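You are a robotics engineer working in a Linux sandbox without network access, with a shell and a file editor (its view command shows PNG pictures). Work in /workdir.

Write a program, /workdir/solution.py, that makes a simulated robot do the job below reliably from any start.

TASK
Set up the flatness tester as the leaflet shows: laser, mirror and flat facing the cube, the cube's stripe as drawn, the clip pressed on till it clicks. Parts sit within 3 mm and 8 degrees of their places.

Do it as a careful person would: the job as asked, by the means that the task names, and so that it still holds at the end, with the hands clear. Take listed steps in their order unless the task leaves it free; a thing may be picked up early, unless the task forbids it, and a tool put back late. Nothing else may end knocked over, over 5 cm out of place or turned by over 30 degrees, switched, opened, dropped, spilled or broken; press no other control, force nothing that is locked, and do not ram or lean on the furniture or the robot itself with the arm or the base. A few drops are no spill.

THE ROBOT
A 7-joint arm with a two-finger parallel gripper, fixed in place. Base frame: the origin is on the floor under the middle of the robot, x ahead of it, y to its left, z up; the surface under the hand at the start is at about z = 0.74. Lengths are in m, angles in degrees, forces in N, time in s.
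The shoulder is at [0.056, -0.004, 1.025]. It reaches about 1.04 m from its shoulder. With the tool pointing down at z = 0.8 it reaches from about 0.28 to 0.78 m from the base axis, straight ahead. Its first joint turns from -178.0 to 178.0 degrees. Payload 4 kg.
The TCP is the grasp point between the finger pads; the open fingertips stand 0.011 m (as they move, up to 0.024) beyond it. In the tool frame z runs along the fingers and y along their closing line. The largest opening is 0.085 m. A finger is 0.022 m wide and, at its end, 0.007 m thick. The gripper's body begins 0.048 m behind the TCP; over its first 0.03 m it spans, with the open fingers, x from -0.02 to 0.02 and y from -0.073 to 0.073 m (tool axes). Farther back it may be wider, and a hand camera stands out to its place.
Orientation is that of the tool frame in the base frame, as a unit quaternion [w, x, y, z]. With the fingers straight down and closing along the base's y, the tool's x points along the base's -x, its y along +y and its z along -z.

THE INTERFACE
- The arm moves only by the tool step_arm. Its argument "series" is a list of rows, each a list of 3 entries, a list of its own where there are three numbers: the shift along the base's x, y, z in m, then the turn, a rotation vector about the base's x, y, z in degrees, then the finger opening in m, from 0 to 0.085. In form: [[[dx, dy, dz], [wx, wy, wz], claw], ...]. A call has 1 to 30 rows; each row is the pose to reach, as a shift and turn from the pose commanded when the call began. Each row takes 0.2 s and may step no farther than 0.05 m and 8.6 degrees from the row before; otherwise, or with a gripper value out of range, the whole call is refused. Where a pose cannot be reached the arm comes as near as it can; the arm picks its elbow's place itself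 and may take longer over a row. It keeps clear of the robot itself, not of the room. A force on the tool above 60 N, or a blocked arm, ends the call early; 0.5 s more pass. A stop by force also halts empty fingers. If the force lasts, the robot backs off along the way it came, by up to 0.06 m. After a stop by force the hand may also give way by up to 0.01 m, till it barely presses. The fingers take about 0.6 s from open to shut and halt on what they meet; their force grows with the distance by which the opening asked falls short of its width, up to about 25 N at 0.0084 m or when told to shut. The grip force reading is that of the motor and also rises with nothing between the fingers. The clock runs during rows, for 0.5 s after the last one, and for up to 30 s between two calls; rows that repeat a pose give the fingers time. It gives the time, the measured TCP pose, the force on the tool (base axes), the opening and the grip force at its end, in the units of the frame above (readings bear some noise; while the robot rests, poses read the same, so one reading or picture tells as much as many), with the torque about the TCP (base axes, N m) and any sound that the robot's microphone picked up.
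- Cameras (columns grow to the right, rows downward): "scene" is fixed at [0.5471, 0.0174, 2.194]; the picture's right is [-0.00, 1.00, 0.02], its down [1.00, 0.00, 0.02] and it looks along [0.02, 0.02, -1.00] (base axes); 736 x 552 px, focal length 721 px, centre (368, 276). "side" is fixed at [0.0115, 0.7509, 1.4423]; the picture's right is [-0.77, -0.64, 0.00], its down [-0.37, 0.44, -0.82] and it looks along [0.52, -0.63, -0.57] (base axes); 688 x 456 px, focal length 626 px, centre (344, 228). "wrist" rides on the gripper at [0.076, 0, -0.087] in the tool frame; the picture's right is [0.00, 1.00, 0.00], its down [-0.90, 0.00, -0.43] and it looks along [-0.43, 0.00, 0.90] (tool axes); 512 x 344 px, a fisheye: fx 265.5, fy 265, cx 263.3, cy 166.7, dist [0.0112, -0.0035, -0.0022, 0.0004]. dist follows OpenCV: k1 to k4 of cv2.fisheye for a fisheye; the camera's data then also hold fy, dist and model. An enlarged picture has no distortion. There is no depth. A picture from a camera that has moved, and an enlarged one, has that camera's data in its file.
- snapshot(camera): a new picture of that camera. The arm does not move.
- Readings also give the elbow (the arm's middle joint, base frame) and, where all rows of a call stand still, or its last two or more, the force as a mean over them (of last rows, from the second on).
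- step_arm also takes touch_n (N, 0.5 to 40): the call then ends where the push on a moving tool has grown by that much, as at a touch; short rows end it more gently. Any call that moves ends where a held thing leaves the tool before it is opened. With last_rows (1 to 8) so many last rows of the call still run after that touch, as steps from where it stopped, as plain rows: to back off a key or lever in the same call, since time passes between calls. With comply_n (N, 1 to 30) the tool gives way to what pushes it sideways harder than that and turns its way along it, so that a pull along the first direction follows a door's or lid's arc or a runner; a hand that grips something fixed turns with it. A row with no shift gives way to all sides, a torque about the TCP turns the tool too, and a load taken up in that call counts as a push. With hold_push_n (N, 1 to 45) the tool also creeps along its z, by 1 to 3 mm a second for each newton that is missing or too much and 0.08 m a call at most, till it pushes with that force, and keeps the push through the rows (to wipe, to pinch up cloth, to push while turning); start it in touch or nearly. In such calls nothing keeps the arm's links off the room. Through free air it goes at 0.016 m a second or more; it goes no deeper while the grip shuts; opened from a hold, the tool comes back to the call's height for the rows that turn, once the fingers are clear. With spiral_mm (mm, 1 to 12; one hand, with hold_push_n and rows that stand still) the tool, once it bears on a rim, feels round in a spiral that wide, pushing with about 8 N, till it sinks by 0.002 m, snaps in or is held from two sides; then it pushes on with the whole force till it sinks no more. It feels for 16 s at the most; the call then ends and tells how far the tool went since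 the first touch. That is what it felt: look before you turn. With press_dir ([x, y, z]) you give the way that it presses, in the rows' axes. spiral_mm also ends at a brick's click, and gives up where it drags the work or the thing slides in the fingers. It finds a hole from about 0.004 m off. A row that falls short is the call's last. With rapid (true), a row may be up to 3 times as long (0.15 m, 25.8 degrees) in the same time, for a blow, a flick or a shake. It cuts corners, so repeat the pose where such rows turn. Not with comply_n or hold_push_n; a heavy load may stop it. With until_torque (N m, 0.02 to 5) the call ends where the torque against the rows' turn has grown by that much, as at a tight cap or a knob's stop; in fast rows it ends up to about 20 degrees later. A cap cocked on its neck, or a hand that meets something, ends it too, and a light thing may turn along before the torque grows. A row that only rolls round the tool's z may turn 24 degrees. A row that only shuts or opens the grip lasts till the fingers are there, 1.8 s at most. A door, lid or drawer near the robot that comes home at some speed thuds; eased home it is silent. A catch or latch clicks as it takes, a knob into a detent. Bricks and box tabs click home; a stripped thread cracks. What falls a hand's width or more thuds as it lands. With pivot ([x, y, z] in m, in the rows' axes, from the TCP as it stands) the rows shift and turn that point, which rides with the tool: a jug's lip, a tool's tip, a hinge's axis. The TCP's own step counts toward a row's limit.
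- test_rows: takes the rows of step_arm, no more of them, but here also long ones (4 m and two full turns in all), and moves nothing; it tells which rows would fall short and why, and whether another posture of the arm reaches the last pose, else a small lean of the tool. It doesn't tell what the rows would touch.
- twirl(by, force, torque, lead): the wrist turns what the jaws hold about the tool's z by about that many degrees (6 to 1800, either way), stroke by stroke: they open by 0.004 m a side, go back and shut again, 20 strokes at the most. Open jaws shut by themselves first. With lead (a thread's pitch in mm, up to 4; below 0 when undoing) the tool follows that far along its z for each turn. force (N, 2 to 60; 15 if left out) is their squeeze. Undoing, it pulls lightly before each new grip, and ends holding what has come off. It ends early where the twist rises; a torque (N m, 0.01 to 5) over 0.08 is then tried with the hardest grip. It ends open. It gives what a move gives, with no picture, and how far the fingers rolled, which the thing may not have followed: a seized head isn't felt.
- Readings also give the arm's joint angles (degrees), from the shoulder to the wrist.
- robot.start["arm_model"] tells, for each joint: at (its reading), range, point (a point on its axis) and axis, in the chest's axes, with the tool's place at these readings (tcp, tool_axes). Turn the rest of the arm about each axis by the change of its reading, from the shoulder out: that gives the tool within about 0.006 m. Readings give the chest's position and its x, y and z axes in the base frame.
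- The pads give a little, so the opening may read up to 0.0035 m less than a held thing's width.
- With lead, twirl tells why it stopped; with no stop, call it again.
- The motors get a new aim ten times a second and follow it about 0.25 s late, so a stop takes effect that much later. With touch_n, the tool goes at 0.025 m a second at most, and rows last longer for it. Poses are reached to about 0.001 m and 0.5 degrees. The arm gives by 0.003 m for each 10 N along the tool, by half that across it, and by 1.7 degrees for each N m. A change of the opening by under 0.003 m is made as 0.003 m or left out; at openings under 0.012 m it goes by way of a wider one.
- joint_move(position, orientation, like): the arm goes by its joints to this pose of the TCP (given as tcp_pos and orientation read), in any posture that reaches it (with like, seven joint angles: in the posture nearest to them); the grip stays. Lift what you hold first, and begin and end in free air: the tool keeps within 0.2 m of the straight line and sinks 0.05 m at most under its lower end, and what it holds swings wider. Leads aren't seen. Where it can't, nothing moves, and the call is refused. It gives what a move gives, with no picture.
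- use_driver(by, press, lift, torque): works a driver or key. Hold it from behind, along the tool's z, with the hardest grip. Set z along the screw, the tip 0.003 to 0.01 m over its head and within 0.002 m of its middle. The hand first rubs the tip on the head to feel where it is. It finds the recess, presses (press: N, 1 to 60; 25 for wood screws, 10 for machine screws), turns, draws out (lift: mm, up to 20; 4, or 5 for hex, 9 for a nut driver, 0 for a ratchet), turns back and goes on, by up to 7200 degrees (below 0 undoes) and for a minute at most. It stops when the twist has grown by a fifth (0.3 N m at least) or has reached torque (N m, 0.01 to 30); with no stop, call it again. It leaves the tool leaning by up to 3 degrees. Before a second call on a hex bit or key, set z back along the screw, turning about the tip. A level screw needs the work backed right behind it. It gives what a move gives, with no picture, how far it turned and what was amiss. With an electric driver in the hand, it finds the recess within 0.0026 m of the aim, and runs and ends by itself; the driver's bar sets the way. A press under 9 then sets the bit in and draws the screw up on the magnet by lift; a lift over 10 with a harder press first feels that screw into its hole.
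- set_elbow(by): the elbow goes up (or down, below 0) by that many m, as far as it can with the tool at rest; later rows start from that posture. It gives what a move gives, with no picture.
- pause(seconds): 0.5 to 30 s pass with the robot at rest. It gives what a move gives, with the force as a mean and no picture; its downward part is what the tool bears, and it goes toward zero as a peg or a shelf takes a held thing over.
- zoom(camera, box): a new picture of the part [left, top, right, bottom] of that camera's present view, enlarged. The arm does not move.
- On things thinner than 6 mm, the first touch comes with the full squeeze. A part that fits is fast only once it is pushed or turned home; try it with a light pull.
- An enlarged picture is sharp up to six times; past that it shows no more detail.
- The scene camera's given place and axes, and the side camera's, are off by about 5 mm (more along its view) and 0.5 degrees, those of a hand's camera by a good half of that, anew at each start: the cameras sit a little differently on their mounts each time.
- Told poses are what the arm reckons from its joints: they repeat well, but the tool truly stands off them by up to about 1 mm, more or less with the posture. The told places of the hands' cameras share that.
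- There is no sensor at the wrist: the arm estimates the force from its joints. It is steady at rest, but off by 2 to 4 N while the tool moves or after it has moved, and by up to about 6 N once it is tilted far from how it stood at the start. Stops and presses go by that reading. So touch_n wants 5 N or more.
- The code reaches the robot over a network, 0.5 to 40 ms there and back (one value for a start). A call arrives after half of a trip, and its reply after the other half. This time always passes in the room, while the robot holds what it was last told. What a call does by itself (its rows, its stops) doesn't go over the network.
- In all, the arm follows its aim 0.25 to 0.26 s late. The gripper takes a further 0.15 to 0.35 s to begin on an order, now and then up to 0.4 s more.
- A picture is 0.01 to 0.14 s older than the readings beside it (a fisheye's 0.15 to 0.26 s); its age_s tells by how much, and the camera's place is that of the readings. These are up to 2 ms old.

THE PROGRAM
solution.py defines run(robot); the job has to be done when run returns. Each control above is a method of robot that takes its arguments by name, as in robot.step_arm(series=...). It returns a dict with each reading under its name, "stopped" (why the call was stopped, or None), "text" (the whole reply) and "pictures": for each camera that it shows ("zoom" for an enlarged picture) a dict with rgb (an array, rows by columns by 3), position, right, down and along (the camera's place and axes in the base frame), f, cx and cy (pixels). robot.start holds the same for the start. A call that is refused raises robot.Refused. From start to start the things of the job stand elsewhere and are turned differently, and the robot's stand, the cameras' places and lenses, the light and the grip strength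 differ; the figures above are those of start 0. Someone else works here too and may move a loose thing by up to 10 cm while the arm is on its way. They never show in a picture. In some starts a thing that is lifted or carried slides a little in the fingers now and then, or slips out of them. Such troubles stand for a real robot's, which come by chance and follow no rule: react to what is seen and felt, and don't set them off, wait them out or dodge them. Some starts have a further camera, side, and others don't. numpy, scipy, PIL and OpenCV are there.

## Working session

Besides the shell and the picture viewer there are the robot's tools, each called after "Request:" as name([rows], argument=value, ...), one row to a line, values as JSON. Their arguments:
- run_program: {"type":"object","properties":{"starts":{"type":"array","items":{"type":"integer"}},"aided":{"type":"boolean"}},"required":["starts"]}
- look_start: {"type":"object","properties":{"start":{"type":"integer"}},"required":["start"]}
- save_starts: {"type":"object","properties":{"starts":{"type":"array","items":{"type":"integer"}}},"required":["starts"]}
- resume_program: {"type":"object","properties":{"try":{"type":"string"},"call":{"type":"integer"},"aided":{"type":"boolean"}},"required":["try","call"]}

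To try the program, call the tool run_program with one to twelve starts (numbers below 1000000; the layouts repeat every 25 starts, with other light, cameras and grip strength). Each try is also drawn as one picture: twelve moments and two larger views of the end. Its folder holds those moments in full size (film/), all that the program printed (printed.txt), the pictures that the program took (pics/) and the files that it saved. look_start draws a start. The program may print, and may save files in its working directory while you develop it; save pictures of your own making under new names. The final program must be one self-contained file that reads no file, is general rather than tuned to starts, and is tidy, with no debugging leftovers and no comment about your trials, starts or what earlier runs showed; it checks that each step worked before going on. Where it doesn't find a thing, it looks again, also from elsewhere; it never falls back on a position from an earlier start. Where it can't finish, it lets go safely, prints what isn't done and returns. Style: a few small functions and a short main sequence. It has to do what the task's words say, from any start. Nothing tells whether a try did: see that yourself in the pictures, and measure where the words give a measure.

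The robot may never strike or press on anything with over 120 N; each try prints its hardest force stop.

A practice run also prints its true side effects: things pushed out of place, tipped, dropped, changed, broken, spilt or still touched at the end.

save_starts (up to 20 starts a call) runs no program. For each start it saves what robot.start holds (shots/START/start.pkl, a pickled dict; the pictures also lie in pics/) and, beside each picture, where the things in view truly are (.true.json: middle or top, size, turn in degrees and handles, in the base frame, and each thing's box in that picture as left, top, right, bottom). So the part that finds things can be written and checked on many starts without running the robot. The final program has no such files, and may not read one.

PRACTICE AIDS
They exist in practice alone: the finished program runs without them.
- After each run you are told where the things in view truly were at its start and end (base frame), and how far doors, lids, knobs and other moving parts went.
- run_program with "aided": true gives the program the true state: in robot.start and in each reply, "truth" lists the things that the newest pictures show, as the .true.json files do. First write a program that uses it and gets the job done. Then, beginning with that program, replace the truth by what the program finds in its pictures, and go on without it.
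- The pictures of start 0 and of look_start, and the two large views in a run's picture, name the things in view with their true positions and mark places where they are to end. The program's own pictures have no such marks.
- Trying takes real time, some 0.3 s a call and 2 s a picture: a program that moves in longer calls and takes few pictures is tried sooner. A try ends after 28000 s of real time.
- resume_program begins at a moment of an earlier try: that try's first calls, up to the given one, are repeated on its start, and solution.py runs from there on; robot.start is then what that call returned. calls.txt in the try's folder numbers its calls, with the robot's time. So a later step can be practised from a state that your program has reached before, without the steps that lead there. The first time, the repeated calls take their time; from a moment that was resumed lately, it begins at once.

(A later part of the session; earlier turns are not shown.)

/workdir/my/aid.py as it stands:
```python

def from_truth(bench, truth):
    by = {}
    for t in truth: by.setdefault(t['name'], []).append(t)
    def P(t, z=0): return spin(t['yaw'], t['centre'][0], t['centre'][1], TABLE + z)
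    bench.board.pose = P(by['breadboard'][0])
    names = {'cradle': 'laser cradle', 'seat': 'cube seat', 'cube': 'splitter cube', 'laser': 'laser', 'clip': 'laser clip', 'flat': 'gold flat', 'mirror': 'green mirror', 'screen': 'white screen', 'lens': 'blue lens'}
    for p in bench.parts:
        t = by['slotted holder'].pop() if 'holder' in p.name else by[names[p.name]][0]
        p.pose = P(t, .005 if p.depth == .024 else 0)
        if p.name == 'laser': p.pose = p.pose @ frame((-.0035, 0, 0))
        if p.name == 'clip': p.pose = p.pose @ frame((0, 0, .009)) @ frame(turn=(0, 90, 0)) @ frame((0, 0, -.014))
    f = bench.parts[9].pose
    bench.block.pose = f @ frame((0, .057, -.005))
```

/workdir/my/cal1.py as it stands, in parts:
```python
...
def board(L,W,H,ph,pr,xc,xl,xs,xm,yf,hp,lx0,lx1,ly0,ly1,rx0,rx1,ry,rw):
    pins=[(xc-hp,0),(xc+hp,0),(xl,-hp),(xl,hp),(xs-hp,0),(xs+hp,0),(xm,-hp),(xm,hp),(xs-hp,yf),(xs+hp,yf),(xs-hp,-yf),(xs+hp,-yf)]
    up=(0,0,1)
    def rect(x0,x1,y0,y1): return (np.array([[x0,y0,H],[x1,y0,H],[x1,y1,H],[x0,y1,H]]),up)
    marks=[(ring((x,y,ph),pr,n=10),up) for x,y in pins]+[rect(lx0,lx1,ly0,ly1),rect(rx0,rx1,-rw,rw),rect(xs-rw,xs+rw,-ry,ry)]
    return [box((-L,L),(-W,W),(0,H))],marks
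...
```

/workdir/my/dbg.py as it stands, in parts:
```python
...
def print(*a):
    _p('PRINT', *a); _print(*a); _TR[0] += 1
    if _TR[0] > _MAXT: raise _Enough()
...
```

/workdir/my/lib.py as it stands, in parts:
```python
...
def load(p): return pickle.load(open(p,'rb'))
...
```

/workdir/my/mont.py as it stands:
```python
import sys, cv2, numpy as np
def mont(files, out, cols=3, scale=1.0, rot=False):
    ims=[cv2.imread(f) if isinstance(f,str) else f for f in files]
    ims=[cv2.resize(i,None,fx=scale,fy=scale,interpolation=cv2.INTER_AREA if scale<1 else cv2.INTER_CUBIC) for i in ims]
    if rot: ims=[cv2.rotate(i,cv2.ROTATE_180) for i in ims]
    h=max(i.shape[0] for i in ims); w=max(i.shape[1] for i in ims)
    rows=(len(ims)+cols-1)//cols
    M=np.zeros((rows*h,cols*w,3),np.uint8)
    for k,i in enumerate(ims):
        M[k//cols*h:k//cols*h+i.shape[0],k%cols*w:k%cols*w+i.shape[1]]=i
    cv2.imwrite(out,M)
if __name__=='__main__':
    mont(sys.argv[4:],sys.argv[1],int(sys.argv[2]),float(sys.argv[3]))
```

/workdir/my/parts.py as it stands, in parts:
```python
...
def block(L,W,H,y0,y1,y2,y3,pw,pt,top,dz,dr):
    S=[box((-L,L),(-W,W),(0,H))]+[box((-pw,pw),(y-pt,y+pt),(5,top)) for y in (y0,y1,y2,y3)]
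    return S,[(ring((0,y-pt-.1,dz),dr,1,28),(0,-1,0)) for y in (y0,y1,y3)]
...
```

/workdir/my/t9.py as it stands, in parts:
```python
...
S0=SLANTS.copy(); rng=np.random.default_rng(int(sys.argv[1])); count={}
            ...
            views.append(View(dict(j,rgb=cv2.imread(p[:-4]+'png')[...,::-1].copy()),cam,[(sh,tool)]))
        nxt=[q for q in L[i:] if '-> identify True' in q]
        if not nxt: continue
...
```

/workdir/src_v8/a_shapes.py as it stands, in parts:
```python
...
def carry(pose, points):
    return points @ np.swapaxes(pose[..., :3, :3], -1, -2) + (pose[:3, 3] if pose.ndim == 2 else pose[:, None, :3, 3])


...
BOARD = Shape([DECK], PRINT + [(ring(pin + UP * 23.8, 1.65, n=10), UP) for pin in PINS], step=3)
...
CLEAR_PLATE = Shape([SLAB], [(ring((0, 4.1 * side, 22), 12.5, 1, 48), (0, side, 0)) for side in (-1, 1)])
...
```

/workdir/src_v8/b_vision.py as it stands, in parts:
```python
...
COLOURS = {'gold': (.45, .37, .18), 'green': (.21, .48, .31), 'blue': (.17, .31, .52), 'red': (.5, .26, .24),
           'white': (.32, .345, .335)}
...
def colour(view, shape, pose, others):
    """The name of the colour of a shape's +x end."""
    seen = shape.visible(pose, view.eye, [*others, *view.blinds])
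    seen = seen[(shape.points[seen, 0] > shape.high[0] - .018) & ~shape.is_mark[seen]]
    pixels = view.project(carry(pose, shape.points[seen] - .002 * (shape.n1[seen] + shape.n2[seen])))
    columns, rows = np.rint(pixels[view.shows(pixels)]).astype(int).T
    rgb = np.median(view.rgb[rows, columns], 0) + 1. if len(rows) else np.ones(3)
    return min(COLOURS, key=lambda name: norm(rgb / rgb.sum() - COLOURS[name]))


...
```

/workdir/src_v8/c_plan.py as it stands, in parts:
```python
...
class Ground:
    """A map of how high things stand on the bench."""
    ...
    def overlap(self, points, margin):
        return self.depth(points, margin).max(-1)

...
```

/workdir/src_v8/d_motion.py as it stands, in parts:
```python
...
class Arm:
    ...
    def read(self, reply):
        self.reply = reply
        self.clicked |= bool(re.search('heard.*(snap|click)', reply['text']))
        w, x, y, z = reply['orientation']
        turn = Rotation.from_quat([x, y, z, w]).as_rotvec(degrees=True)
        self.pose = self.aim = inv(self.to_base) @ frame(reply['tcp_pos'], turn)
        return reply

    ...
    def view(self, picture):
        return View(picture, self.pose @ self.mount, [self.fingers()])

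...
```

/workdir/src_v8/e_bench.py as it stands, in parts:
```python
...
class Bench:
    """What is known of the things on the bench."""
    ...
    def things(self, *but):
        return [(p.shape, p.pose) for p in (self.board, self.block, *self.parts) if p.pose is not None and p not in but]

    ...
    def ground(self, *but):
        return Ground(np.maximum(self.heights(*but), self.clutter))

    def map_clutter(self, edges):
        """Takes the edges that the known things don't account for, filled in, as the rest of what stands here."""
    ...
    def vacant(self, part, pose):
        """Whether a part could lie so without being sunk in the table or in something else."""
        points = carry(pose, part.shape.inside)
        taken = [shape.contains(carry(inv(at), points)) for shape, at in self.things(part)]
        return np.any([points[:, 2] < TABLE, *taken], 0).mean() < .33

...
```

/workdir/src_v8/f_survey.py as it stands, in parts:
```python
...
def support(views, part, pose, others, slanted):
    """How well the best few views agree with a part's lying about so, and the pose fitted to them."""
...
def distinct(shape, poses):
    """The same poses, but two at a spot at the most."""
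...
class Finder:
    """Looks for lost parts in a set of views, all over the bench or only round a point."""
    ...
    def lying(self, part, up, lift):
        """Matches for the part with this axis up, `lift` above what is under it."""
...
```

```bash
cd /workdir; python3 - <<'E'
def sub(p,a,b):
    s=open(p).read(); assert s.count(a)==1,(p,a,s.count(a)); open(p,'w').write(s.replace(a,b))
sub('src/b_vision.py','''    return min(COLOURS, key=lambda name: norm(rgb / rgb.sum() - COLOURS[name]))
''','''    hue = min(COLOURS, key=lambda name: norm(rgb / rgb.sum() - COLOURS[name]))
    return 'dark' if hue == 'white' and rgb.mean() < np.percentile(view.rgb[::8, ::8], 90) / 2 else hue
''')
s=open('my/t9.py').read()
a=s.index("        nxt=[q for q in L[i:]")
s=s[:a]+'''        if 'FIND screen' not in L[i-1]: continue
        f=F[192]; things=[(globals()[n],p) for n,p in f['others'] if n]
        b=Bench(); b.things=lambda *but:things; b.board.pose=things[0][1]; b.block.pose=things[1][1]
        s1=load(R+'survey1.pkl'); first={}
        for g in F.values():
            if g['caller']=='best': break
            if g['caller']=='locate' and g['score']>.6: first[tuple(np.round(g['pose'][:2,3]/.02))]=g
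        b.things=lambda *but:[(globals()[g['name']],g['pose']) for g in first.values()]+[(BOARD,b.board.pose)]; b.map_clutter(s1['edges']); b.things=lambda *but:things
        part=next(p for p in b.parts if p.name=='screen'); shape=part.shape
        pt=np.mean([carry(v.blinds[0][1],np.array([.012,0,.17])) for v in views],0); print(pt)
        fd=Finder(views,b,pt); half=int(sys.argv[1]); out=[]; ground=b.ground(part)
        for up in S0[half::2]:
            poses=[p for p in fd.lying(part,up,0.) if b.vacant(part,p)]
            for k,p in enumerate(poses[:10]):
                s,q=support(views,part,p,things,True); out.append((s,k,ground.overlap(carry(p,shape.middle)[None],0),carry(q,shape.middle),q))
        pickle.dump((out,things,[(v.picture,v.pose) for v in views]),open('my/t11_%d.pkl'%half,'wb')); break
'''
open('my/t11.py','w').write(s)
E
export OMP_NUM_THREADS=1 OPENBLAS_NUM_THREADS=1
python3 my/t11.py 0 042_start9 & python3 my/t11.py 1 042_start9; wait; python3 - <<'E'
exec(open('/workdir/my/lib.py').read())
o=sorted(load('my/t11_0.pkl')[0]+load('my/t11_1.pkl')[0],key=lambda a:-a[0])
true=np.array([.5715,-.163])
for i,(s,k,ov,c,q) in enumerate(o):
    t=norm(c[:2]-true)<.015
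    if i<16 or t and i<200: print(i,'%.2f'%s,'rank',k,'over %.3f'%ov,np.round(c*1000),q[2,:3],'TRUE'*int(t))
E
```

```text
[ 0.59 -0.15  0.76]
[ 0.59 -0.15  0.76]
0 0.88 rank 5 over -0.018 [749. -83. 759.] [ 0.75 -0.32 -0.58] 
1 0.88 rank 1 over -0.018 [746. -91. 761.] [-0.81  0.32 -0.49] 
2 0.88 rank 1 over -0.018 [748. -88. 759.] [ 0.75 -0.32 -0.57] 
3 0.86 rank 1 over -0.018 [747. -88. 762.] [0.82 0.32 0.48] 
4 0.86 rank 3 over -0.018 [751. -63. 762.] [-0.75 -0.32  0.57] 
5 0.86 rank 2 over -0.020 [747. -91. 760.] [-0.84  0.31 -0.44] 
6 0.85 rank 1 over -0.018 [746. -94. 761.] [-0.83 -0.31  0.47] 
7 0.85 rank 4 over -0.015 [ 743. -110.  757.] [ 0.88 -0.36 -0.29] 
8 0.84 rank 5 over -0.018 [753. -54. 762.] [0.78 0.32 0.54] 
9 0.84 rank 7 over -0.020 [749. -81. 756.] [ 0.54 -0.37  0.75] 
10 0.84 rank 2 over -0.018 [749. -80. 761.] [ 0.84 -0.31 -0.45] 
11 0.83 rank 2 over -0.020 [752. -59. 761.] [-0.8  -0.31  0.51] 
12 0.83 rank 0 over -0.020 [ 745. -101.  759.] [-0.84 -0.31  0.44] 
13 0.83 rank 4 over -0.015 [ 744. -106.  758.] [-0.88  0.37 -0.31] 
14 0.83 rank 2 over -0.018 [ 745. -101.  759.] [-0.84 -0.31  0.44] 
15 0.83 rank 5 over -0.018 [752. -53. 764.] [-0.71 -0.32  0.63] 
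56 0.66 rank 2 over -0.027 [ 572. -162.  761.] [ 0.56  0.25 -0.79] TRUE
57 0.66 rank 2 over -0.027 [ 573. -160.  757.] [-0.48  0.23  0.85] TRUE
58 0.66 rank 2 over -0.027 [ 572. -162.  761.] [-0.56 -0.25 -0.79] TRUE
59 0.65 rank 2 over -0.027 [ 573. -160.  757.] [ 0.48 -0.23  0.85] TRUE
67 0.62 rank 1 over -0.024 [ 573. -155.  754.] [ 0.89 -0.25 -0.39] TRUE
77 0.61 rank 0 over -0.024 [ 574. -153.  757.] [-0.9   0.3  -0.33] TRUE
```

```bash
cd /workdir; python3 - <<'E'
exec(open('/workdir/my/lib.py').read())
o=sorted(load('my/t11_0.pkl')[0]+load('my/t11_1.pkl')[0],key=lambda a:-a[0]); o=[a for a in o if a[1]<4]
R='runs/042_start9/'; F=load(R+'fits.pkl'); s1=load(R+'survey1.pkl'); first={}; b=Bench(); things=load('my/t11_0.pkl')[1]; b.board.pose=things[0][1]
for g in F:
    if g['caller']=='best': break
    if g['caller']=='locate' and g['score']>.6: first[tuple(np.round(g['pose'][:2,3]/.02))]=g
b.things=lambda *but:[(globals()[g['name']],g['pose']) for g in first.values()]+[(BOARD,b.board.pose)]; b.map_clutter(s1['edges'])
G=Ground(b.clutter); sc={id(a[4]):a[0] for a in o}
for p in distinct(CLEAR_PLATE,[a[4] for a in o])[:26]:
    c=carry(p,CLEAR_PLATE.middle); print('%.2f'%sc[id(p)],np.round(c*1000),p[2,:3],[round(float(G.overlap(c[None],m)),3) for m in (.02,.03,.04)])
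E
```

```text
0.88 [746. -91. 761.] [-0.81  0.32 -0.49] [0.006, 0.027, 0.048]
0.88 [748. -88. 759.] [ 0.75 -0.32 -0.57] [0.008, 0.032, 0.05]
0.86 [751. -63. 762.] [-0.75 -0.32  0.57] [0.005, 0.026, 0.047]
0.83 [752. -59. 761.] [-0.8  -0.31  0.51] [0.003, 0.027, 0.048]
0.69 [ 746. -111.  753.] [ 0.57  0.33 -0.75] [0.026, 0.041, 0.062]
0.67 [509. -58. 765.] [-0.02 -0.54  0.84] [-0.025, -0.025, -0.025]
0.66 [ 572. -162.  761.] [ 0.56  0.25 -0.79] [-0.021, -0.021, -0.021]
0.66 [ 573. -160.  757.] [-0.48  0.23  0.85] [-0.017, -0.017, -0.017]
0.65 [519. -31. 765.] [ 0.83 -0.54 -0.12] [-0.025, -0.025, -0.025]
0.65 [520. -30. 766.] [-0.83  0.55 -0.06] [-0.026, -0.026, -0.026]
0.65 [509. -55. 764.] [-0.04 -0.55 -0.84] [-0.024, -0.024, -0.024]
0.65 [ 746. -121.  749.] [-0.63 -0.33 -0.7 ] [0.03, 0.045, 0.066]
0.62 [ 737. -124.  770.] [0.93 0.37 0.04] [-0.006, 0.012, 0.027]
0.62 [526. -80. 788.] [ 0.76 -0.65  0.05] [-0.048, -0.048, -0.048]
0.62 [527. -76. 789.] [-0.74 -0.65 -0.16] [-0.049, -0.049, -0.049]
0.62 [531. -47. 783.] [-0.15 -0.69  0.71] [-0.043, -0.043, -0.043]
0.60 [526. -48. 778.] [ 0.04 -0.66  0.75] [-0.038, -0.038, -0.038]
0.60 [ 532. -198.  773.] [-0.64 -0.56 -0.53] [-0.033, -0.033, -0.033]
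0.59 [ 531. -123.  759.] [-0.88  0.36 -0.3 ] [-0.019, -0.019, -0.019]
0.58 [ 537. -125.  759.] [0.82 0.36 0.45] [-0.019, -0.019, -0.019]
0.57 [510. -84. 768.] [-0.68 -0.65  0.34] [-0.028, -0.028, -0.028]
0.56 [510. -84. 767.] [0.72 0.65 0.25] [-0.027, -0.027, -0.027]
0.53 [ 549. -141.  767.] [ 0.56  0.39 -0.74] [-0.027, -0.027, -0.027]
0.52 [ 524. -206.  774.] [-0.59  0.58 -0.56] [-0.034, -0.034, -0.034]
0.52 [ 549. -141.  765.] [-0.53 -0.38 -0.75] [-0.025, -0.025, -0.025]
0.50 [ 542. -196.  789.] [ 0.47  0.57 -0.68] [-0.049, -0.049, -0.049]
```

```bash
cd /workdir && ls src my | head -100 && cat my/build.sh && wc -l src/*.py
```

```text
my:
D0.pkl
aid.py
base.py
build.sh
cal1.py
chk.py
chk2.py
dbg.py
drop.py
e1.py
e2.py
e3.py
ed.py
exp1.py
geo.py
id1.txt
id2.txt
last.py
lg.sh
lib.py
m1.png
m2.png
m3.png
m_block.png
m_clip.png
m_cradle.png
m_cube.png
m_holder.png
m_laser.png
m_seat.png
mkstate.py
mont.py
mv.sh
ortho.py
parts.py
plansim.py
plansim2.py
pp.py
ps1.txt
ps2.txt
r1.py
r2.py
r3.py
res.py
sl1.txt
sl2.txt
sol_026.py
st2.py
state.py
t1.py
t10.py
t11.py
t11_0.pkl
t11_1.pkl
t12.py
t13.py
t14.py
t15.py
t16.py
t17.py
t18.py
t19.py
t2.py
t20.py
t21.py
t22.py
t23.py
t3.pkl
t3.py
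t30.py
t31.py
t32.py
t33.py
t34.py
t35.py
t36.py
t37.py
t38.py
t39.py
t4.py
t40.py
t41.py
t42.py
t43.py
t44.py
t45.py
t46.py
t47.py
t48.py
t49.py
t5.py
t50.py
t51.py
t52.py
t6.py
t7.py
t8.py
t9.py
v1.py
#!/bin/bash
cd /workdir; cat src/*.py "$@" > solution.py; python3 -m py_compile solution.py && wc -l solution.py
  279 src/a_shapes.py
  205 src/b_vision.py
  239 src/c_plan.py
  126 src/d_motion.py
  116 src/e_bench.py
  176 src/f_survey.py
  541 src/g_task.py
 1682 total
```

```bash
cd /workdir && cat src/f_survey.py
```

```text
# ---------------------------------------------------------------- the survey

SEARCH_ORDER = (BLOCK, FACED_PLATE, CLEAR_PLATE, SEAT, LASER, CRADLE, CUBE, CLIP, HOLDER)    # hardest to mistake first
SLANTS = unit(np.array([way for way in box(*[(-3, -1, 1, 3)] * 3) if abs(way).max() == 3]))


class Overhead:
    """A view's sharp edges as if seen straight down from its eye, to be laid on the map at any height. To save
    memory its layer is in bytes: six slopes (plus one, where valid), their squared length, and where it is valid."""
    PIXEL, SIZE, ONE = .0015, 760, 127

    def __init__(self, view):
        self.eye, n = view.eye, self.SIZE
        level = View({'rgb': None, 'f': (self.eye[2] - TABLE) / self.PIXEL, 'cx': n / 2, 'cy': n / 2},
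                     frame(self.eye, unit(np.array([1., 1, 0])) * 180))
        coarse = view.project(self.eye + level.rays(np.dstack(np.mgrid[:n:4, :n:4][::-1]) + 1.5))
        source = cv2.resize(coarse.astype(np.float32), (n, n))
        free = np.pad(np.ones(np.array(view.rgb.shape[:2]) - 2, np.uint8), 1)
        for shape, at in view.blinds:
            for solid in shape.solids:
                cv2.fillConvexPoly(free, cv2.convexHull(view.project(carry(at, solid)).astype(np.int32)), 0)
        valid = cv2.remap(cv2.erode(free, np.ones((7, 7))), source, None, cv2.INTER_NEAREST).astype(np.float32)
        slopes = np.dstack(gradients(cv2.remap(view.rgb, source, None, cv2.INTER_LINEAR)))
        sharp = np.maximum(norm(slopes, axis=2) - .9 * norm(cv2.GaussianBlur(slopes, (0, 0), 2.5), axis=2), 0)
        edges = cv2.GaussianBlur(unit(slopes) * (valid * sharp / np.hypot(sharp, .08))[..., None], (0, 0), .6)
        layer = np.dstack([edges + valid[..., None], dot(edges, edges), valid])
        self.layer = cv2.convertScaleAbs(layer, None, self.ONE)

    def placing(self, z):
        """The affine map from the map's cells to the layer's pixels, for things at this height."""
        pixel = self.PIXEL * (self.eye[2] - z) / (self.eye[2] - TABLE)
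        origin = (Ground.ORIGIN - self.eye[:2]) / pixel + self.SIZE / 2 - .5
        return np.c_[np.eye(2) * Ground.CELL / pixel, origin[::-1]]


def edge_points(views):
    """Points on the edges of things: where the views agree best when laid over each other at a height."""
    overheads, points = [Overhead(view) for view in views], []
    for z in TABLE + np.arange(-.003, .28, .003):
        total = np.zeros(Ground.SIZE + (8,), np.float32)
        for overhead in overheads:
            total += cv2.warpAffine(overhead.layer, overhead.placing(z), Ground.SIZE[::-1],
                                    flags=cv2.INTER_LINEAR | cv2.WARP_INVERSE_MAP)
        total /= Overhead.ONE
        count = total[..., 7]
        total[..., :6] -= count[..., None]
        shared = np.einsum('ijk,ijk->ij', total[..., :6], total[..., :6]) - total[..., 6]
        score = cv2.GaussianBlur(shared / (count * (count - 1) + 2), (0, 0), .7) * (count > 2.5)
        cells = np.argwhere(score > .2)
        points.append(np.c_[Ground.ORIGIN + cells * Ground.CELL, np.full(len(cells), z), score[tuple(cells.T)]])
    points = np.vstack(points)
    wins, seen = np.zeros((2, len(points)))
    for overhead in overheads:
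        pixels = (points[:, :2] - overhead.eye[:2]) * (overhead.eye[2] - TABLE) / (overhead.eye[2] - points[:, 2:3])
        pixels = tuple(np.clip(pixels / Overhead.PIXEL + Overhead.SIZE / 2, 0, Overhead.SIZE - 1).astype(int).T)
        best = np.zeros((Overhead.SIZE,) * 2, np.float32)
        np.maximum.at(best, pixels, points[:, 3])
        valid = overhead.layer[pixels][:, 7] > 0
        wins, seen = wins + valid * (points[:, 3] > .88 * cv2.dilate(best, np.ones((3, 3)))[pixels]), seen + valid
    return points[wins >= .42 * seen, :3]


def edge_heights(views):
    """A map of how high the edges of things lie, without stray specks."""
    points = edge_points(views)
    near = KDTree(points / (Ground.CELL, Ground.CELL, .003))
    line = connected_components(near.sparse_distance_matrix(near, 1.8, output_type='coo_matrix'))[1]
    points, heights = points[np.bincount(line)[line] >= 16], np.full(Ground.SIZE, TABLE, np.float32)
    np.maximum.at(heights, tuple(Ground.cells(points).T), points[:, 2])
    return heights


def best_views(views, point, radius):
    """The views that show the surroundings of a point, the sharpest and fullest first."""
    around, rated = point + ring((0, 0, 0), radius, n=12), []
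    for view in views:
        shown = view.shows(view.project(around))
        for shape, at in view.blinds:
            shown &= ~shape.hides(carry(inv(at), around), carry(inv(at), view.eye))
        rated += [(norm(point - view.eye) / shown.mean() ** 2, view)] if shown.mean() > .5 else []
    return [view for _, view in sorted(rated, key=lambda r: r[0])]


def support(views, part, pose, others, slanted):
    """How well the best few views agree with a part's lying about so, and the pose fitted to them."""
    shape = part.shape
    best = best_views(views, carry(pose, shape.middle), shape.radius)[:4]
    if not best:
        return 0., pose
    if slanted:
        for reach in shape.radius / np.array([5, 8, 12]):
            pose = fit(best, shape, pose, 2 * LOOSE, others, reach)
    else:
        pose = fit(best[:1], shape, pose, LYING, others, shape.radius / 12)
    total = sum(agreement(view, shape, fit([view], shape, pose, LYING / 20, others, 0), others) for view in best)
    coloured = part.colour in [colour(best[0], shape, pose @ spin(turn), others) for turn in (0, 180)]
    return total / (len(best) + .3) + .25 * coloured, pose


def ranked(views, part, poses, others, slanted=False):
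    rated = [support(views, part, pose, others, slanted) for pose in poses]
    return [pose for _, pose in sorted(rated, key=lambda found: -found[0])]


def distinct(shape, poses):
    """The same poses, but two at a spot at the most."""
    kept = []
    for pose in poses:
        if sum(norm(carry(pose, shape.middle) - carry(other, shape.middle)) < .02 for other in kept) < 2:
            kept.append(pose)
    return kept


def hunt(views, shape, rests, places, span, possible=lambda pose: True):
    """Tries resting poses within `span` of each place; gives the best matches."""
    matches = []
    for place in places:
        for view in best_views(views, place + UP * shape.middle[2], shape.radius + span / 2)[:1]:
            found = search(view, shape, [frame(place) @ rest for rest in rests], span)
            matches += [match for match in found[:8] if possible(match[1])]
    return distinct(shape, [pose for _, pose in sorted(matches, key=lambda match: -match[0])[:400]])


class Finder:
    """Looks for lost parts in a set of views, all over the bench or only round a point."""

    def __init__(self, views, bench, near=None):
        self.views, self.bench, self.matches = views, bench, {}
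        if near is None:
            grid = box(np.arange(.25, 1, .07), np.arange(-.595, .6, .07), [0])
            self.grid = grid[(norm(grid, axis=1) > .28) & (norm(grid, axis=1) < 1.03)]
        else:
            self.grid = near * (1, 1, 0) + box(*[np.arange(-.105, .11, .07)] * 2, [0])

    def lying(self, part, up, lift):
        """Matches for the part with this axis up, `lift` above what is under it."""
        shape, floor, key = part.shape, self.bench.floor, (part.shape, tuple(up), lift)

        def borne(pose):
            return abs(carry(pose, shape.corners)[:, 2].min() - lift - floor(carry(pose, shape.middle))) < .006

        if key not in self.matches:
            cell = box((-.035, .035), (-.035, .035), [0])
            places = [point + UP * (z + lift) for point in self.grid for z in set(map(floor, point + cell))]
            period = 180 if abs(up[2]) > .99 and 180 in part.turns else 360
            rests = [shape.resting(up, yaw) for yaw in range(0, period, 10)]
            self.matches[key] = hunt(self.views, shape, rests, places, .05, borne)
        return self.matches[key]

    def slotted(self, part):
        """The poses in which a plate may stand in the block, the likeliest first."""
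        block = self.bench.block.pose
        if block is None or part.shape not in (FACED_PLATE, CLEAR_PLATE):
            return []
        slots = [block @ frame(slot) for slot in SLOTS if best_views(self.views, carry(block, slot), .03)]
        vacant = [slot for slot in slots if self.bench.vacant(part, slot)]
        return ranked(self.views, part, vacant, self.bench.things(part))

    def candidates(self, part, sides, lift, each):
        """The best matches in free room, so many for each of these axes up."""
        ground, found = self.bench.ground(part), []
        for poses in (self.lying(part, up, lift) for up in sides):
            in_the_open = (pose for pose in poses if ground.overlap(carry(pose, part.shape.middle)[None], 0) < .065)
            found += itertools.islice((pose for pose in in_the_open if self.bench.vacant(part, pose)), each)
        return found

    def leads(self, part, sides, lift=0.):
        """Poses in which the part may lie with one of these axes up, the likeliest first."""
        return ranked(self.views, part, self.candidates(part, sides, lift, 16), self.bench.things(part))[:4]

    def propped(self, part):
        """Poses in which the part may lie at a slant, propped on something, the likeliest first."""
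        found = self.candidates(part, SLANTS, 0., 4)
        return distinct(part.shape, ranked(self.views, part, found, self.bench.things(part), slanted=True))[:5]
```

```bash
cd /workdir && cat src/g_task.py
```

```text
# ---------------------------------------------------------------- finding things

# The tool's heading, pitch and distance for the looks at the board.
BOARD_LOOKS = (90, 20, .24), (90, 0, .12), (180, 30, .2), (180, 0, .12), (270, 0, .12), (270, 20, .24)
SAG = .025                                           # how far a carried part may slide down in the fingers


class Scout:
    """Finds and measures the things on the bench with the hand camera."""

    def __init__(self, robot):
        self.arm, self.bench = Arm(robot), Bench()
        self.held, self.in_hand, self.edges, self.surveys = None, None, None, 0

    def hand(self):
        width = self.arm.reply['grip_width']
        return hand_points(*sorted((width, self.arm.opening or width)))

    def travel(self, goal):
        points = self.hand()
        if self.held:
            load = carry(self.in_hand, self.held.shape.points[::4])
            points = np.vstack([points, load, *(load - SAG * tool[2, :3] for tool in (self.arm.pose, goal))])
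        self.arm.travel(goal, self.bench.ground(), points)

    def straighten(self):
        """Brings the arm back to its usual posture, well above the bench."""
        with suppress(Trouble):
            self.travel(HOME)
        self.arm.untwist([HOME, *STATIONS[3:7]])

    def go(self, goal):
        self.travel(goal)
        if self.arm.twisted(limit=100):
            self.straighten()
            self.travel(goal)

    def face(self, point, distance, like=None):
        like = tool_pose(point, tool_angles(self.arm.pose)[0]) if like is None else like
        self.go(viewpoint(point, distance, like, self.bench.ground(), self.hand()))

    def frame_up(self, shape, pose, margin):
        corners = carry(pose, shape.corners)
        return self.arm.zoom(np.vstack([corners + step for step in box(*[(-margin, margin)] * 3)]))

    def look(self, part, like=None, distance=.075, margin=.006):
        self.face(part.centre(), distance, like)
        return self.frame_up(part.shape, part.pose, margin)

    def look_around(self, point):
        views, point = [], np.r_[point[:2], TABLE + .02]
        for heading in (120, 180, 240):
            self.face(point, .17, tool_pose(point, bearing(point) + heading))
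            views.append(self.arm.zoom(point + ring((0, 0, 0), .16)))
        return Finder(views, self.bench, point)

    def locate(self, part, view, turns=range(-8, 9, 4), span=.008):
        """Measures a part that lies about where it is thought to; tells whether it is there."""
        shape, others = part.shape, self.bench.things(part)
        guesses = [nudged(part.pose, turn=UP * turn, about=shape.middle) for turn in turns]
        pose = measure(view, shape, guesses, span, LYING, others)
        if agreement(view, shape, pose, others) > .68:
            leaning = fit([view], shape, pose, LOOSE, others, .0015)
        else:
            leaning = measure_leaning(view, shape, pose, span, others)
        better = evidence(view, shape, leaning, others) > 1.15 * max(evidence(view, shape, pose, others), 0) + CLEARLY
        if better and (shape is not BLOCK or lean(leaning) < 2):
            pose = leaning
        score = agreement(view, shape, pose, others)
        there = believed(score, pose, part.pose, shape.middle) and self.bench.vacant(part, pose)
        if there:
            part.pose = pose
        return there

    def identify(self, part):
        """Looks from several sides: tells whether this part lies at its pose, and settles which way round."""
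        shape, others, twins = part.shape, self.bench.things(part), part.shape.twins()
        natural, across = bearing(part.centre()) + 135, np.degrees(np.arctan2(part.pose[1, 1], part.pose[0, 1]))
        heading = natural + wrap(4 * (across + 45 - natural)) / 4
        tally, best = 10. * (np.arange(len(twins)) == 0), 0
        if part.up is not None:
            tally += 300 * (part.pose @ twins)[:, 2, :3] @ part.up
        for n, turn in enumerate((0, 90, 180, -90)):
            before, view = part.pose, self.look(part, tool_pose((0, 0, 0), heading + turn), margin=.012)
            there = self.locate(part, view) if n else self.locate(part, view, range(0, 360, 6), .014)
            if not there or not (n or self.match_colour(part, view)):
                return False
            steady = n > 0 and part.stayed(before)                      # a mere likeness shifts from view to view
            rivals = part.pose @ inv(twins[best]) @ twins
            tally += [evidence(view, shape, fit([view], shape, r, LYING / 10, others, 0), others) for r in rivals]
            best = tally.argmax()
            part.pose, part.unsure = rivals[best], (tally > tally[best] - CLEARLY).sum() > 1
            if steady and not part.unsure:
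                break
        return steady

    def confirm(self, part):
        """Tells whether a part lies about where it is thought to. A cube may have rolled over on the spot."""
        if part.unsure or part.shape is CUBE:
            return self.identify(part)
        before = part.pose
        return self.locate(part, self.look(part)) and (part.stayed(before) or self.identify(part))

    def match_colour(self, part, view):
        """Tells whether the part has the colour it should, and turns its pose so that the colour is at its +x end."""
        for way in (part.pose, part.pose @ spin(180)):
            if part.colour in (None, colour(view, part.shape, way, self.bench.things(part))):
                part.pose = way
                return True
        return False

    def leads(self, part, overview):
        """Poses in which a lost part may lie, the likeliest first; looks for more only when asked for them."""
        sides = part.sides if part.up is None else [part.up]
        spotted = (overview.slotted(part) or overview.leads(part, sides)) if overview else []
        yield from spotted[:1]
        if spotted or part.last_seen is not None:
            point = carry(spotted[0], part.shape.middle) if part.last_seen is None else part.last_seen
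            nearby = self.look_around(point)
            yield from nearby.slotted(part)
            yield from nearby.leads(part, sides)[:2]
            yield from spotted[1:]
            part.up = None
            if part.host and part.host.pose is not None and norm((part.goals()[0][:3, 3] - point)[:2]) < .06:
                yield raised(part.goals()[0], part.depth / 3)
            yield from nearby.leads(part, part.sides)
            yield from nearby.propped(part)
            yield from nearby.leads(part, part.sides, .025)
        if overview:
            yield from overview.leads(part, part.sides)

    def find(self, part, overview):
        for pose in self.leads(part, overview):
            found = False
            try:
                part.pose = pose
                found = self.identify(part)
            finally:
                part.pose = part.pose if found else None
            if found:
                return
        raise Trouble(f'the {part.name} was not found')

    def sight_board(self, guesses, span, like=None, distance=.2):
        """Looks at the whole board; gives the camera's pose and the board's, or None if it isn't there."""
        board = self.bench.board
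        view, others = self.look(board, like, distance), self.bench.things(board)
        searched = measure(view, BOARD, guesses, span, 2 * LOOSE, others)
        unmoved = fit([view], BOARD, board.pose, 2 * LOOSE, others, .007)
        pose = max(searched, unmoved, key=lambda rival: evidence(view, BOARD, rival, others))
        return (view.pose, pose) if agreement(view, BOARD, pose, others) > .68 else None

    def board_is_there(self):
        pose = self.bench.board.pose
        if pose is None:
            return False
        aside = tool_pose((0, 0, 0), tool_angles(self.arm.pose)[0] + 90)
        sighting = self.sight_board([pose], .015) or self.sight_board([pose], .015, aside, .24)
        if sighting is None:
            return False
        return norm(carry(sighting[1], BOARD.corners) - carry(pose, BOARD.corners), axis=1).max() < .007

    def check_board(self):
        if not self.board_is_there():
            raise Trouble('the board is not where it was')

    def find_board(self, views):
        """Finds the board, and from several looks at it, how the camera really sits on the hand."""
        board, sightings = self.bench.board, []
        places = box((.45, .7), (-.25, 0, .25), [TABLE])
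        for span in (.14, .05):
            found = hunt(views, BOARD, [spin(yaw) for yaw in range(0, 360, 5)], places, span)[:6]
            places = [pose[:3, 3] for pose in found]
        if not found:
            raise Trouble('the board was not found')
        self.bench.shift(board, ranked(views, board, found, ())[0])
        for heading, pitch, distance in BOARD_LOOKS:
            guesses = [board.pose @ spin(turn + way) for turn in (-1.5, 0, 1.5) for way in (0, 180)]
            like = tool_pose((0, 0, 0), bearing(board.centre()) + heading, pitch)
            sighting = self.sight_board(guesses, .012 if sightings else .035, like, distance)
            if sighting:
                sightings.append(sighting)
                self.bench.shift(board, levelled(sighting[1], BOARD.middle))
        if len(sightings) < 4:
            raise Trouble('the board was not found')
        fix, pose = camera_error(sightings)
        self.bench.shift(board, pose)
        self.arm.mount = self.arm.mount @ fix
        return [View(view.picture, view.pose @ fix, view.blinds) for view in views]

    def survey(self, board_known):
        """Takes pictures of the whole bench, each time from slightly other places."""
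        views, aside = [], spin((0, 5, -5)[self.surveys % 3])
        self.surveys += 1
        for pose in STATIONS:
            self.go(aside @ pose)
            views.append(self.arm.snapshot())
        views = views if board_known else self.find_board(views)
        self.edges = edge_heights(views)
        self.bench.map_clutter(self.edges)
        return Finder(views, self.bench)

    def take_stock(self, near):
        """Checks the things near a point, or without one those on the whole bench, and finds those that are lost."""
        bench, board_known = self.bench, self.board_is_there()
        overview = None if board_known and near is not None else self.survey(board_known)
        things = sorted((bench.block, *bench.parts), key=lambda part: SEARCH_ORDER.index(part.shape))
        for part in things:
            if part.pose is not None and (overview or norm((part.centre() - near)[:2]) < .11):
                if not self.confirm(part):
                    part.lose()
        for part in things:
            if part.pose is None:
                self.find(part, overview)
                if overview:
                    bench.map_clutter(self.edges)
        if overview:
            self.check_board()
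        if not bench.table_top.any():
            bench.map_table()
        for part in bench.parts:
            part.check_place()


# ---------------------------------------------------------------- the job

HOVER = .028                                         # above the rim, where a part is lined up with its place
FIRM = 40                                            # the hardest push on the clip, in newtons


class Job(Scout):
    """Moves the parts to their places."""

    def __init__(self, robot):
        super().__init__(robot)
        self.grasp_sets, self.taken_from = {}, None

    def grasps(self, part):
        if part.shape not in self.grasp_sets:
            self.grasp_sets[part.shape] = Grasps(part)
        return self.grasp_sets[part.shape]

    def plan(self, part):
        """The grasp to use, if any, the pose to take the part to, and whether that is its place or only a free spot."""
        grasps, ground = self.grasps(part), self.bench.ground(part)

        def direct(start, beat):
            choice = (beat, None, None)
            for goal in part.goals():
                cost, k = grasps.best([start, goal], ground, self.arm.pose, choice[0])
                choice = choice if k is None else (cost, k, goal)
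            return choice

        best = (*direct(part.pose, np.inf), True)
        if best[0] > 8:
            as_it_lies = max((X, Y, UP, -X, -Y, -UP), key=part.pose[2, :3].dot)
            for spot in self.bench.free_spots(part, part.centre(), np.unique([*part.sides, as_it_lies], axis=0)):
                rest = direct(spot, 20)[0] + 6 - 3 * spot[2, 2]
                cost, k = grasps.best([part.pose, spot], ground, self.arm.pose, best[0] - rest)
                best = best if k is None else (cost + rest, k, spot, False)
        return best[1:]

    def push(self, part):
        """Pushes a part that can't be gripped where it lies into the open."""
        arm, stroke = self.arm, plan_push(part, self.bench.ground(), self.bench.ground(part))
        if stroke is None:
            raise Trouble(f'there is no room to grip the {part.name}')
        start, way = stroke
        arm.grip(0)
        self.go(raised(start, .04))
        if not arm.slide(start, step=.005, touch_n=8):
            arm.slide(nudged(start, way * (PUSH + RUN_UP / 2)), step=.005, touch_n=10)
            part.pose = nudged(part.pose, way * PUSH)
            arm.slide(nudged(arm.pose, -way * RUN_UP / 2))
        arm.slide(raised(arm.pose, .06), step=.015)
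        arm.opening = .085
        part.lose()
        self.find(part, None)

    def take_hold(self, part, k):
        """Shuts the fingers on a part, which sets it level if it sits in its place; gives its pose in the hand."""
        def gripped():
            return levelled(part.pose, part.shape.middle) if part.fitted else part.pose

        arm, grasps = self.arm, self.grasps(part)
        width, tool = grasps.widths[grasps.axes[k]], gripped() @ grasps.poses[k]
        opening = arm.opening = min(width + 2 * MARGIN, .085)
        lowest = carry(tool, grasps.points[grasps.axes[k]])[:, 2].min()
        self.go(raised(tool, carry(part.pose, part.shape.corners)[:, 2].max() + .008 - lowest))
        before = part.pose
        if not (self.locate(part, self.frame_up(part.shape, before, .006)) and part.stayed(before)):
            raise Trouble(f'the {part.name} is not where it was')
        pose = gripped()
        tool = pose @ grasps.poses[k]
        arm.slide(raised(tool, arm.pose[2, 3] - tool[2, 3]))
        if arm.slide(tool, step=.005, touch_n=10):
            grasps.shun(k)
            raise Trouble(f'the fingers met something at the {part.name}')
        in_hand = inv(arm.pose) @ pose
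        if not -.0045 < arm.grip(0) - width < .002:
            arm.grip(opening)
            grasps.shun(k)
            raise Trouble(f'the fingers missed the {part.name}')
        part.pose = pose
        return in_hand

    def let_go(self):
        self.arm.grip(self.arm.reply['grip_width'] + 2 * MARGIN + .001)
        self.arm.slide(raised(self.arm.aim, .024), step=.013)

    def pick(self, part, k):
        self.in_hand = self.take_hold(part, k)
        self.held, self.taken_from = part, part.pose
        part.lose()
        if self.arm.slide(raised(self.arm.aim, .02), step=.011):
            raise Trouble(f'the {part.name} did not come up')

    def tool_for(self, pose):
        """The tool pose that brings what is held to this pose."""
        tool = pose @ inv(self.in_hand)
        if not in_range(tool) or self.bench.ground().overlap(carry(tool, self.hand()), 0) > .001:
            raise Trouble(f'the {self.held.name} has slid too far in the fingers')
        return tool

    def measure_held(self, view):
        """Measures how the part sits in the fingers; tells whether that worked."""
        shape, fingers = self.held.shape, view.blinds[0][0]
        view = View(view.picture, inv(self.arm.pose) @ view.pose, [(fingers, np.eye(4))])
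        sight = unit(carry(self.in_hand, shape.middle) - view.eye)

        def best(turns, slack):
            guesses = [nudged(self.in_hand, sight * depth, Y * turn, shape.middle)
                       for turn in turns for depth in np.arange(-.003, .016, .003)]
            return measure(view, shape, guesses, (.002, .014), slack, normal=sight)

        slid, turned = best([0], SLIDING), best(range(-45, 46, 5), SWIVELLING)
        pose = turned if evidence(view, shape, turned) > evidence(view, shape, slid) + CLEARLY else slid
        seen = believed(agreement(view, shape, pose), pose, self.in_hand, shape.middle)
        if seen:
            self.in_hand = pose
        return seen

    def line_up(self, goal):
        """Holds the part over its place, measures both, and gives the place anew."""
        part, host = self.held, self.held.host
        on_host = inv(host.pose) @ goal
        self.go(raised(goal, part.depth + HOVER) @ inv(self.in_hand))
        around = carry(goal, box((-.03, .03), (-.03, .03), [0]))
        view = self.arm.zoom(np.vstack([carry(self.arm.pose @ self.in_hand, 1.2 * part.shape.corners), around]))
        if not self.measure_held(view):
            raise Trouble(f'the {part.name} is not in the hand as it was')
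        others = [*self.bench.things(host), (part.shape, self.arm.pose @ self.in_hand)]
        if host.shape is BOARD:
            slack = np.r_[.003, .003, .0005, .03, .03, .3]
            pose = measure(view, BOARD_CLOSE, [host.pose], .006, slack, others, focus=(goal[:3, 3], .045))
            score = agreement(view, BOARD_CLOSE, pose, others) * (evidence(view, BOARD, pose, others) > -8)
        else:
            pose = measure(view, host.shape, [host.pose], .006, LYING / 3, others)
            score = agreement(view, host.shape, pose, others)
        if not believed(score, pose, host.pose, on_host[:3, 3]):
            raise Trouble(f'the {host.name} is not where it was')
        self.bench.shift(host, levelled(pose, about=on_host[:3, 3]))
        return host.pose @ on_host

    def insert(self, goal):
        """Lowers the part into its place. If it meets the rim, aims nearer or farther along the line of sight."""
        arm, part = self.arm, self.held
        for nearer in (0, .0012, -.0012, .0024, -.0024):
            goal = self.line_up(goal)
            tool = self.tool_for(nudged(goal, nearer * np.cross(UP, arm.pose[:3, 1])))
            if arm.slide(raised(tool, part.depth + .004)):
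                raise Trouble(f'the {part.name} did not get to its place')
            if 'left the tool' in (arm.slide(raised(tool, -.0015), step=.002, touch_n=8) or ''):
                raise Trouble(f'the {part.name} slipped out')
            if arm.pose[2, 3] - tool[2, 3] < max(.003, part.depth / 4):
                return self.release(goal)
            arm.slide(raised(arm.pose, part.depth), step=.008)
        raise Trouble(f'the {part.name} will not go in')

    def set_down(self, spot):
        self.go(raised(spot, .025) @ inv(self.in_hand))
        self.measure_held(self.frame_up(self.held.shape, self.arm.pose @ self.in_hand, .01))
        self.lower(spot, self.tool_for(spot))

    def lower(self, spot, tool):
        self.go(raised(tool, .02))
        self.arm.slide(raised(tool, -.002), step=.003, touch_n=8)
        self.release(spot)

    def put_down(self):
        """Lays what is held on a free spot, in whichever way suits the grip."""
        spots = np.array(self.bench.free_spots(self.held, self.arm.pose[:3, 3], self.held.sides))
        ground = self.bench.ground()
        self.measure_held(self.frame_up(self.held.shape, self.arm.pose @ self.in_hand, .01))
        tools = spots @ inv(self.in_hand)
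        costs = effort(tools) + [crowding(ground, points) for points in carry(tools, self.hand())]
        costs += 3 - 3 * spots[:, 2, 2] + .3 * (1 - tools[:, :3, 0] @ self.arm.pose[:3, 0])
        hanging = tool_pose(spots[0][:3, 3], 180) @ self.in_hand
        anyhow = raised(hanging, TABLE - carry(hanging, self.held.shape.corners)[:, 2].min())
        spot = spots[costs.argmin()] if np.isfinite(costs.min()) else anyhow
        self.lower(spot, spot @ inv(self.in_hand))

    def release(self, pose):
        part, self.held = self.held, None
        part.pose = self.taken_from
        self.bench.shift(part, pose)
        self.let_go()

    def inspect(self, part):
        if not (self.confirm(part) and part.check_place()):
            part.fitted = False
            raise Trouble(f'the {part.name} has left its place')

    def install(self, part):
        """Takes a part to its place, by way of a free spot if need be, and sees that it sits there."""
        for _ in range(6):
            k, target, final = self.plan(part)
            if k is None:
                self.push(part)
                continue
            self.pick(part, k)
            (self.insert if final else self.set_down)(target)
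            part.up = None
            if not self.confirm(part):
                raise Trouble(f'the {part.name} did not stay where it was put')
            if part.check_place(tilt=5):
                return
        raise Trouble(f'the {part.name} is not in its place')

    def roll(self, laser):
        """Measures how far the laser has rolled in its cradle."""
        self.inspect(laser)
        view, flat = self.frame_up(LASER, laser.pose, .006), levelled(laser.pose, LASER.middle)
        rolled = [nudged(flat, turn=flat[:3, 0] * roll, about=LASER.middle) for roll in range(-32, 33, 4)]
        laser.pose = measure(view, LASER, rolled, .004, LOOSE / 2, self.bench.things(laser))
        return lean(laser.pose)

    def level(self, laser):
        """The laser can roll in its cradle. A squeeze sets it level; left leaning slightly on a wall, it stays so."""
        grasps = self.grasps(laser)
        deep = (grasps.axes == 1) & (carry(grasps.poses, UP[None] * tip_length(.024))[:, 0, 2] < .005)
        for side in (-1, 1) * 5:
            if self.roll(laser) < 4:
                return
            flat = levelled(laser.pose, LASER.middle)
            k = grasps.best([flat], self.bench.ground(laser), self.arm.pose, among=deep)[1]
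            if k is None:
                break
            in_hand = self.take_hold(laser, k)
            self.arm.slide(laser.pose @ frame(Y * side * .0007, X * side * -1.5) @ inv(in_hand))
            self.let_go()
        if self.roll(laser) > 7:
            laser.fitted = False
            raise Trouble('the laser does not lie level')

    def press(self, clip):
        """Pushes the clip down with the shut fingertips till it clicks."""
        arm, ground = self.arm, self.bench.ground()
        arm.grip(0)
        top = carry(clip.pose, UP * clip.shape.high[2])
        tools = np.array([tool_pose(top, heading, pitch) @ frame((.01 * np.sign(pitch), 0, -tip_length(0)))
                          for heading in range(0, 360, 15) for pitch in range(-40, 41, 10)])
        room = [crowding(ground, points) for points in carry(raised(tools, .006), self.hand())]
        costs = 2 * effort(tools) + room + .3 * (1 - tools[:, :3, 0] @ arm.pose[:3, 0])
        if np.isinf(costs.min()):
            raise Trouble('there is no room to press the clip')
        tool = tools[costs.argmin()]
        self.go(raised(tool, .012))
        arm.slide(raised(tool, -.003), step=.002, touch_n=6)
        for _ in range(14):
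            if arm.clicked or norm(arm.reply['force']) > FIRM or arm.pose[2, 3] < tool[2, 3] - .008:
                break
            arm.slide(raised(arm.aim, -.003))
        arm.slide(raised(tool, .03), step=.01)
        arm.grip(.085)
        self.inspect(clip)
        if not arm.clicked:
            raise Trouble('the clip has not clicked home')

    def assemble(self):
        """Does the steps that are still to do, then looks each part over once more."""
        for part in self.bench.parts:
            locked_in = self.arm.clicked and part.shape in (LASER, CLIP)
            if not part.fitted and not locked_in:
                self.install(part)
            if part.shape is CLIP and not self.arm.clicked:
                self.press(part)
        self.level(next(part for part in self.bench.parts if part.shape is LASER))
        for part in self.bench.parts:
            self.inspect(part)
        self.check_board()

    def free_hand(self):
        """Gets the hand empty, open and clear, with the arm in its usual posture."""
        arm = self.arm
        for _ in range(2):
            arm.slide(raised(arm.pose, max(TABLE + .14 - arm.pose[2, 3], 0)), step=.015)
            if self.held and arm.grip(0) < .003:
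                self.held.last_seen, self.held.up, self.held = arm.pose[:3, 3], None, None
        if arm.twisted():
            self.straighten()
        if self.held:
            self.put_down()
        arm.opening = .085

    def undone(self):
        parts = [f'{part.name} in its place' for part in self.bench.parts if not part.fitted]
        return parts + ['clip clicked'] * (not self.arm.clicked)

    def work(self):
        """Tells whether the job got done. After a trouble it looks again nearby, every third time all over."""
        trouble_at, failures = None, 0
        for _ in range(24):
            to_do, stocked = len(self.undone()), False
            try:
                self.free_hand()
                self.take_stock(trouble_at)
                stocked = True
                self.assemble()
                return True
            except (Trouble, self.arm.robot.Refused) as trouble:
                print(f'Looking again: {trouble}')
                failures = 1 if len(self.undone()) < to_do else failures + 1
                trouble_at = self.arm.pose[:3, 3] if stocked and failures % 3 else None
        return False

    def draw_back(self):
        try:
            self.free_hand()
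            self.go(HOME)
        except (Trouble, self.arm.robot.Refused) as trouble:
            print(f'Could not draw back: {trouble}')


def run(robot):
    job = Job(robot)
    done = job.work()
    job.draw_back()
    print('The flatness tester is set up.' if done else 'Not done: ' + ', '.join(job.undone() or ['the last check']))
```

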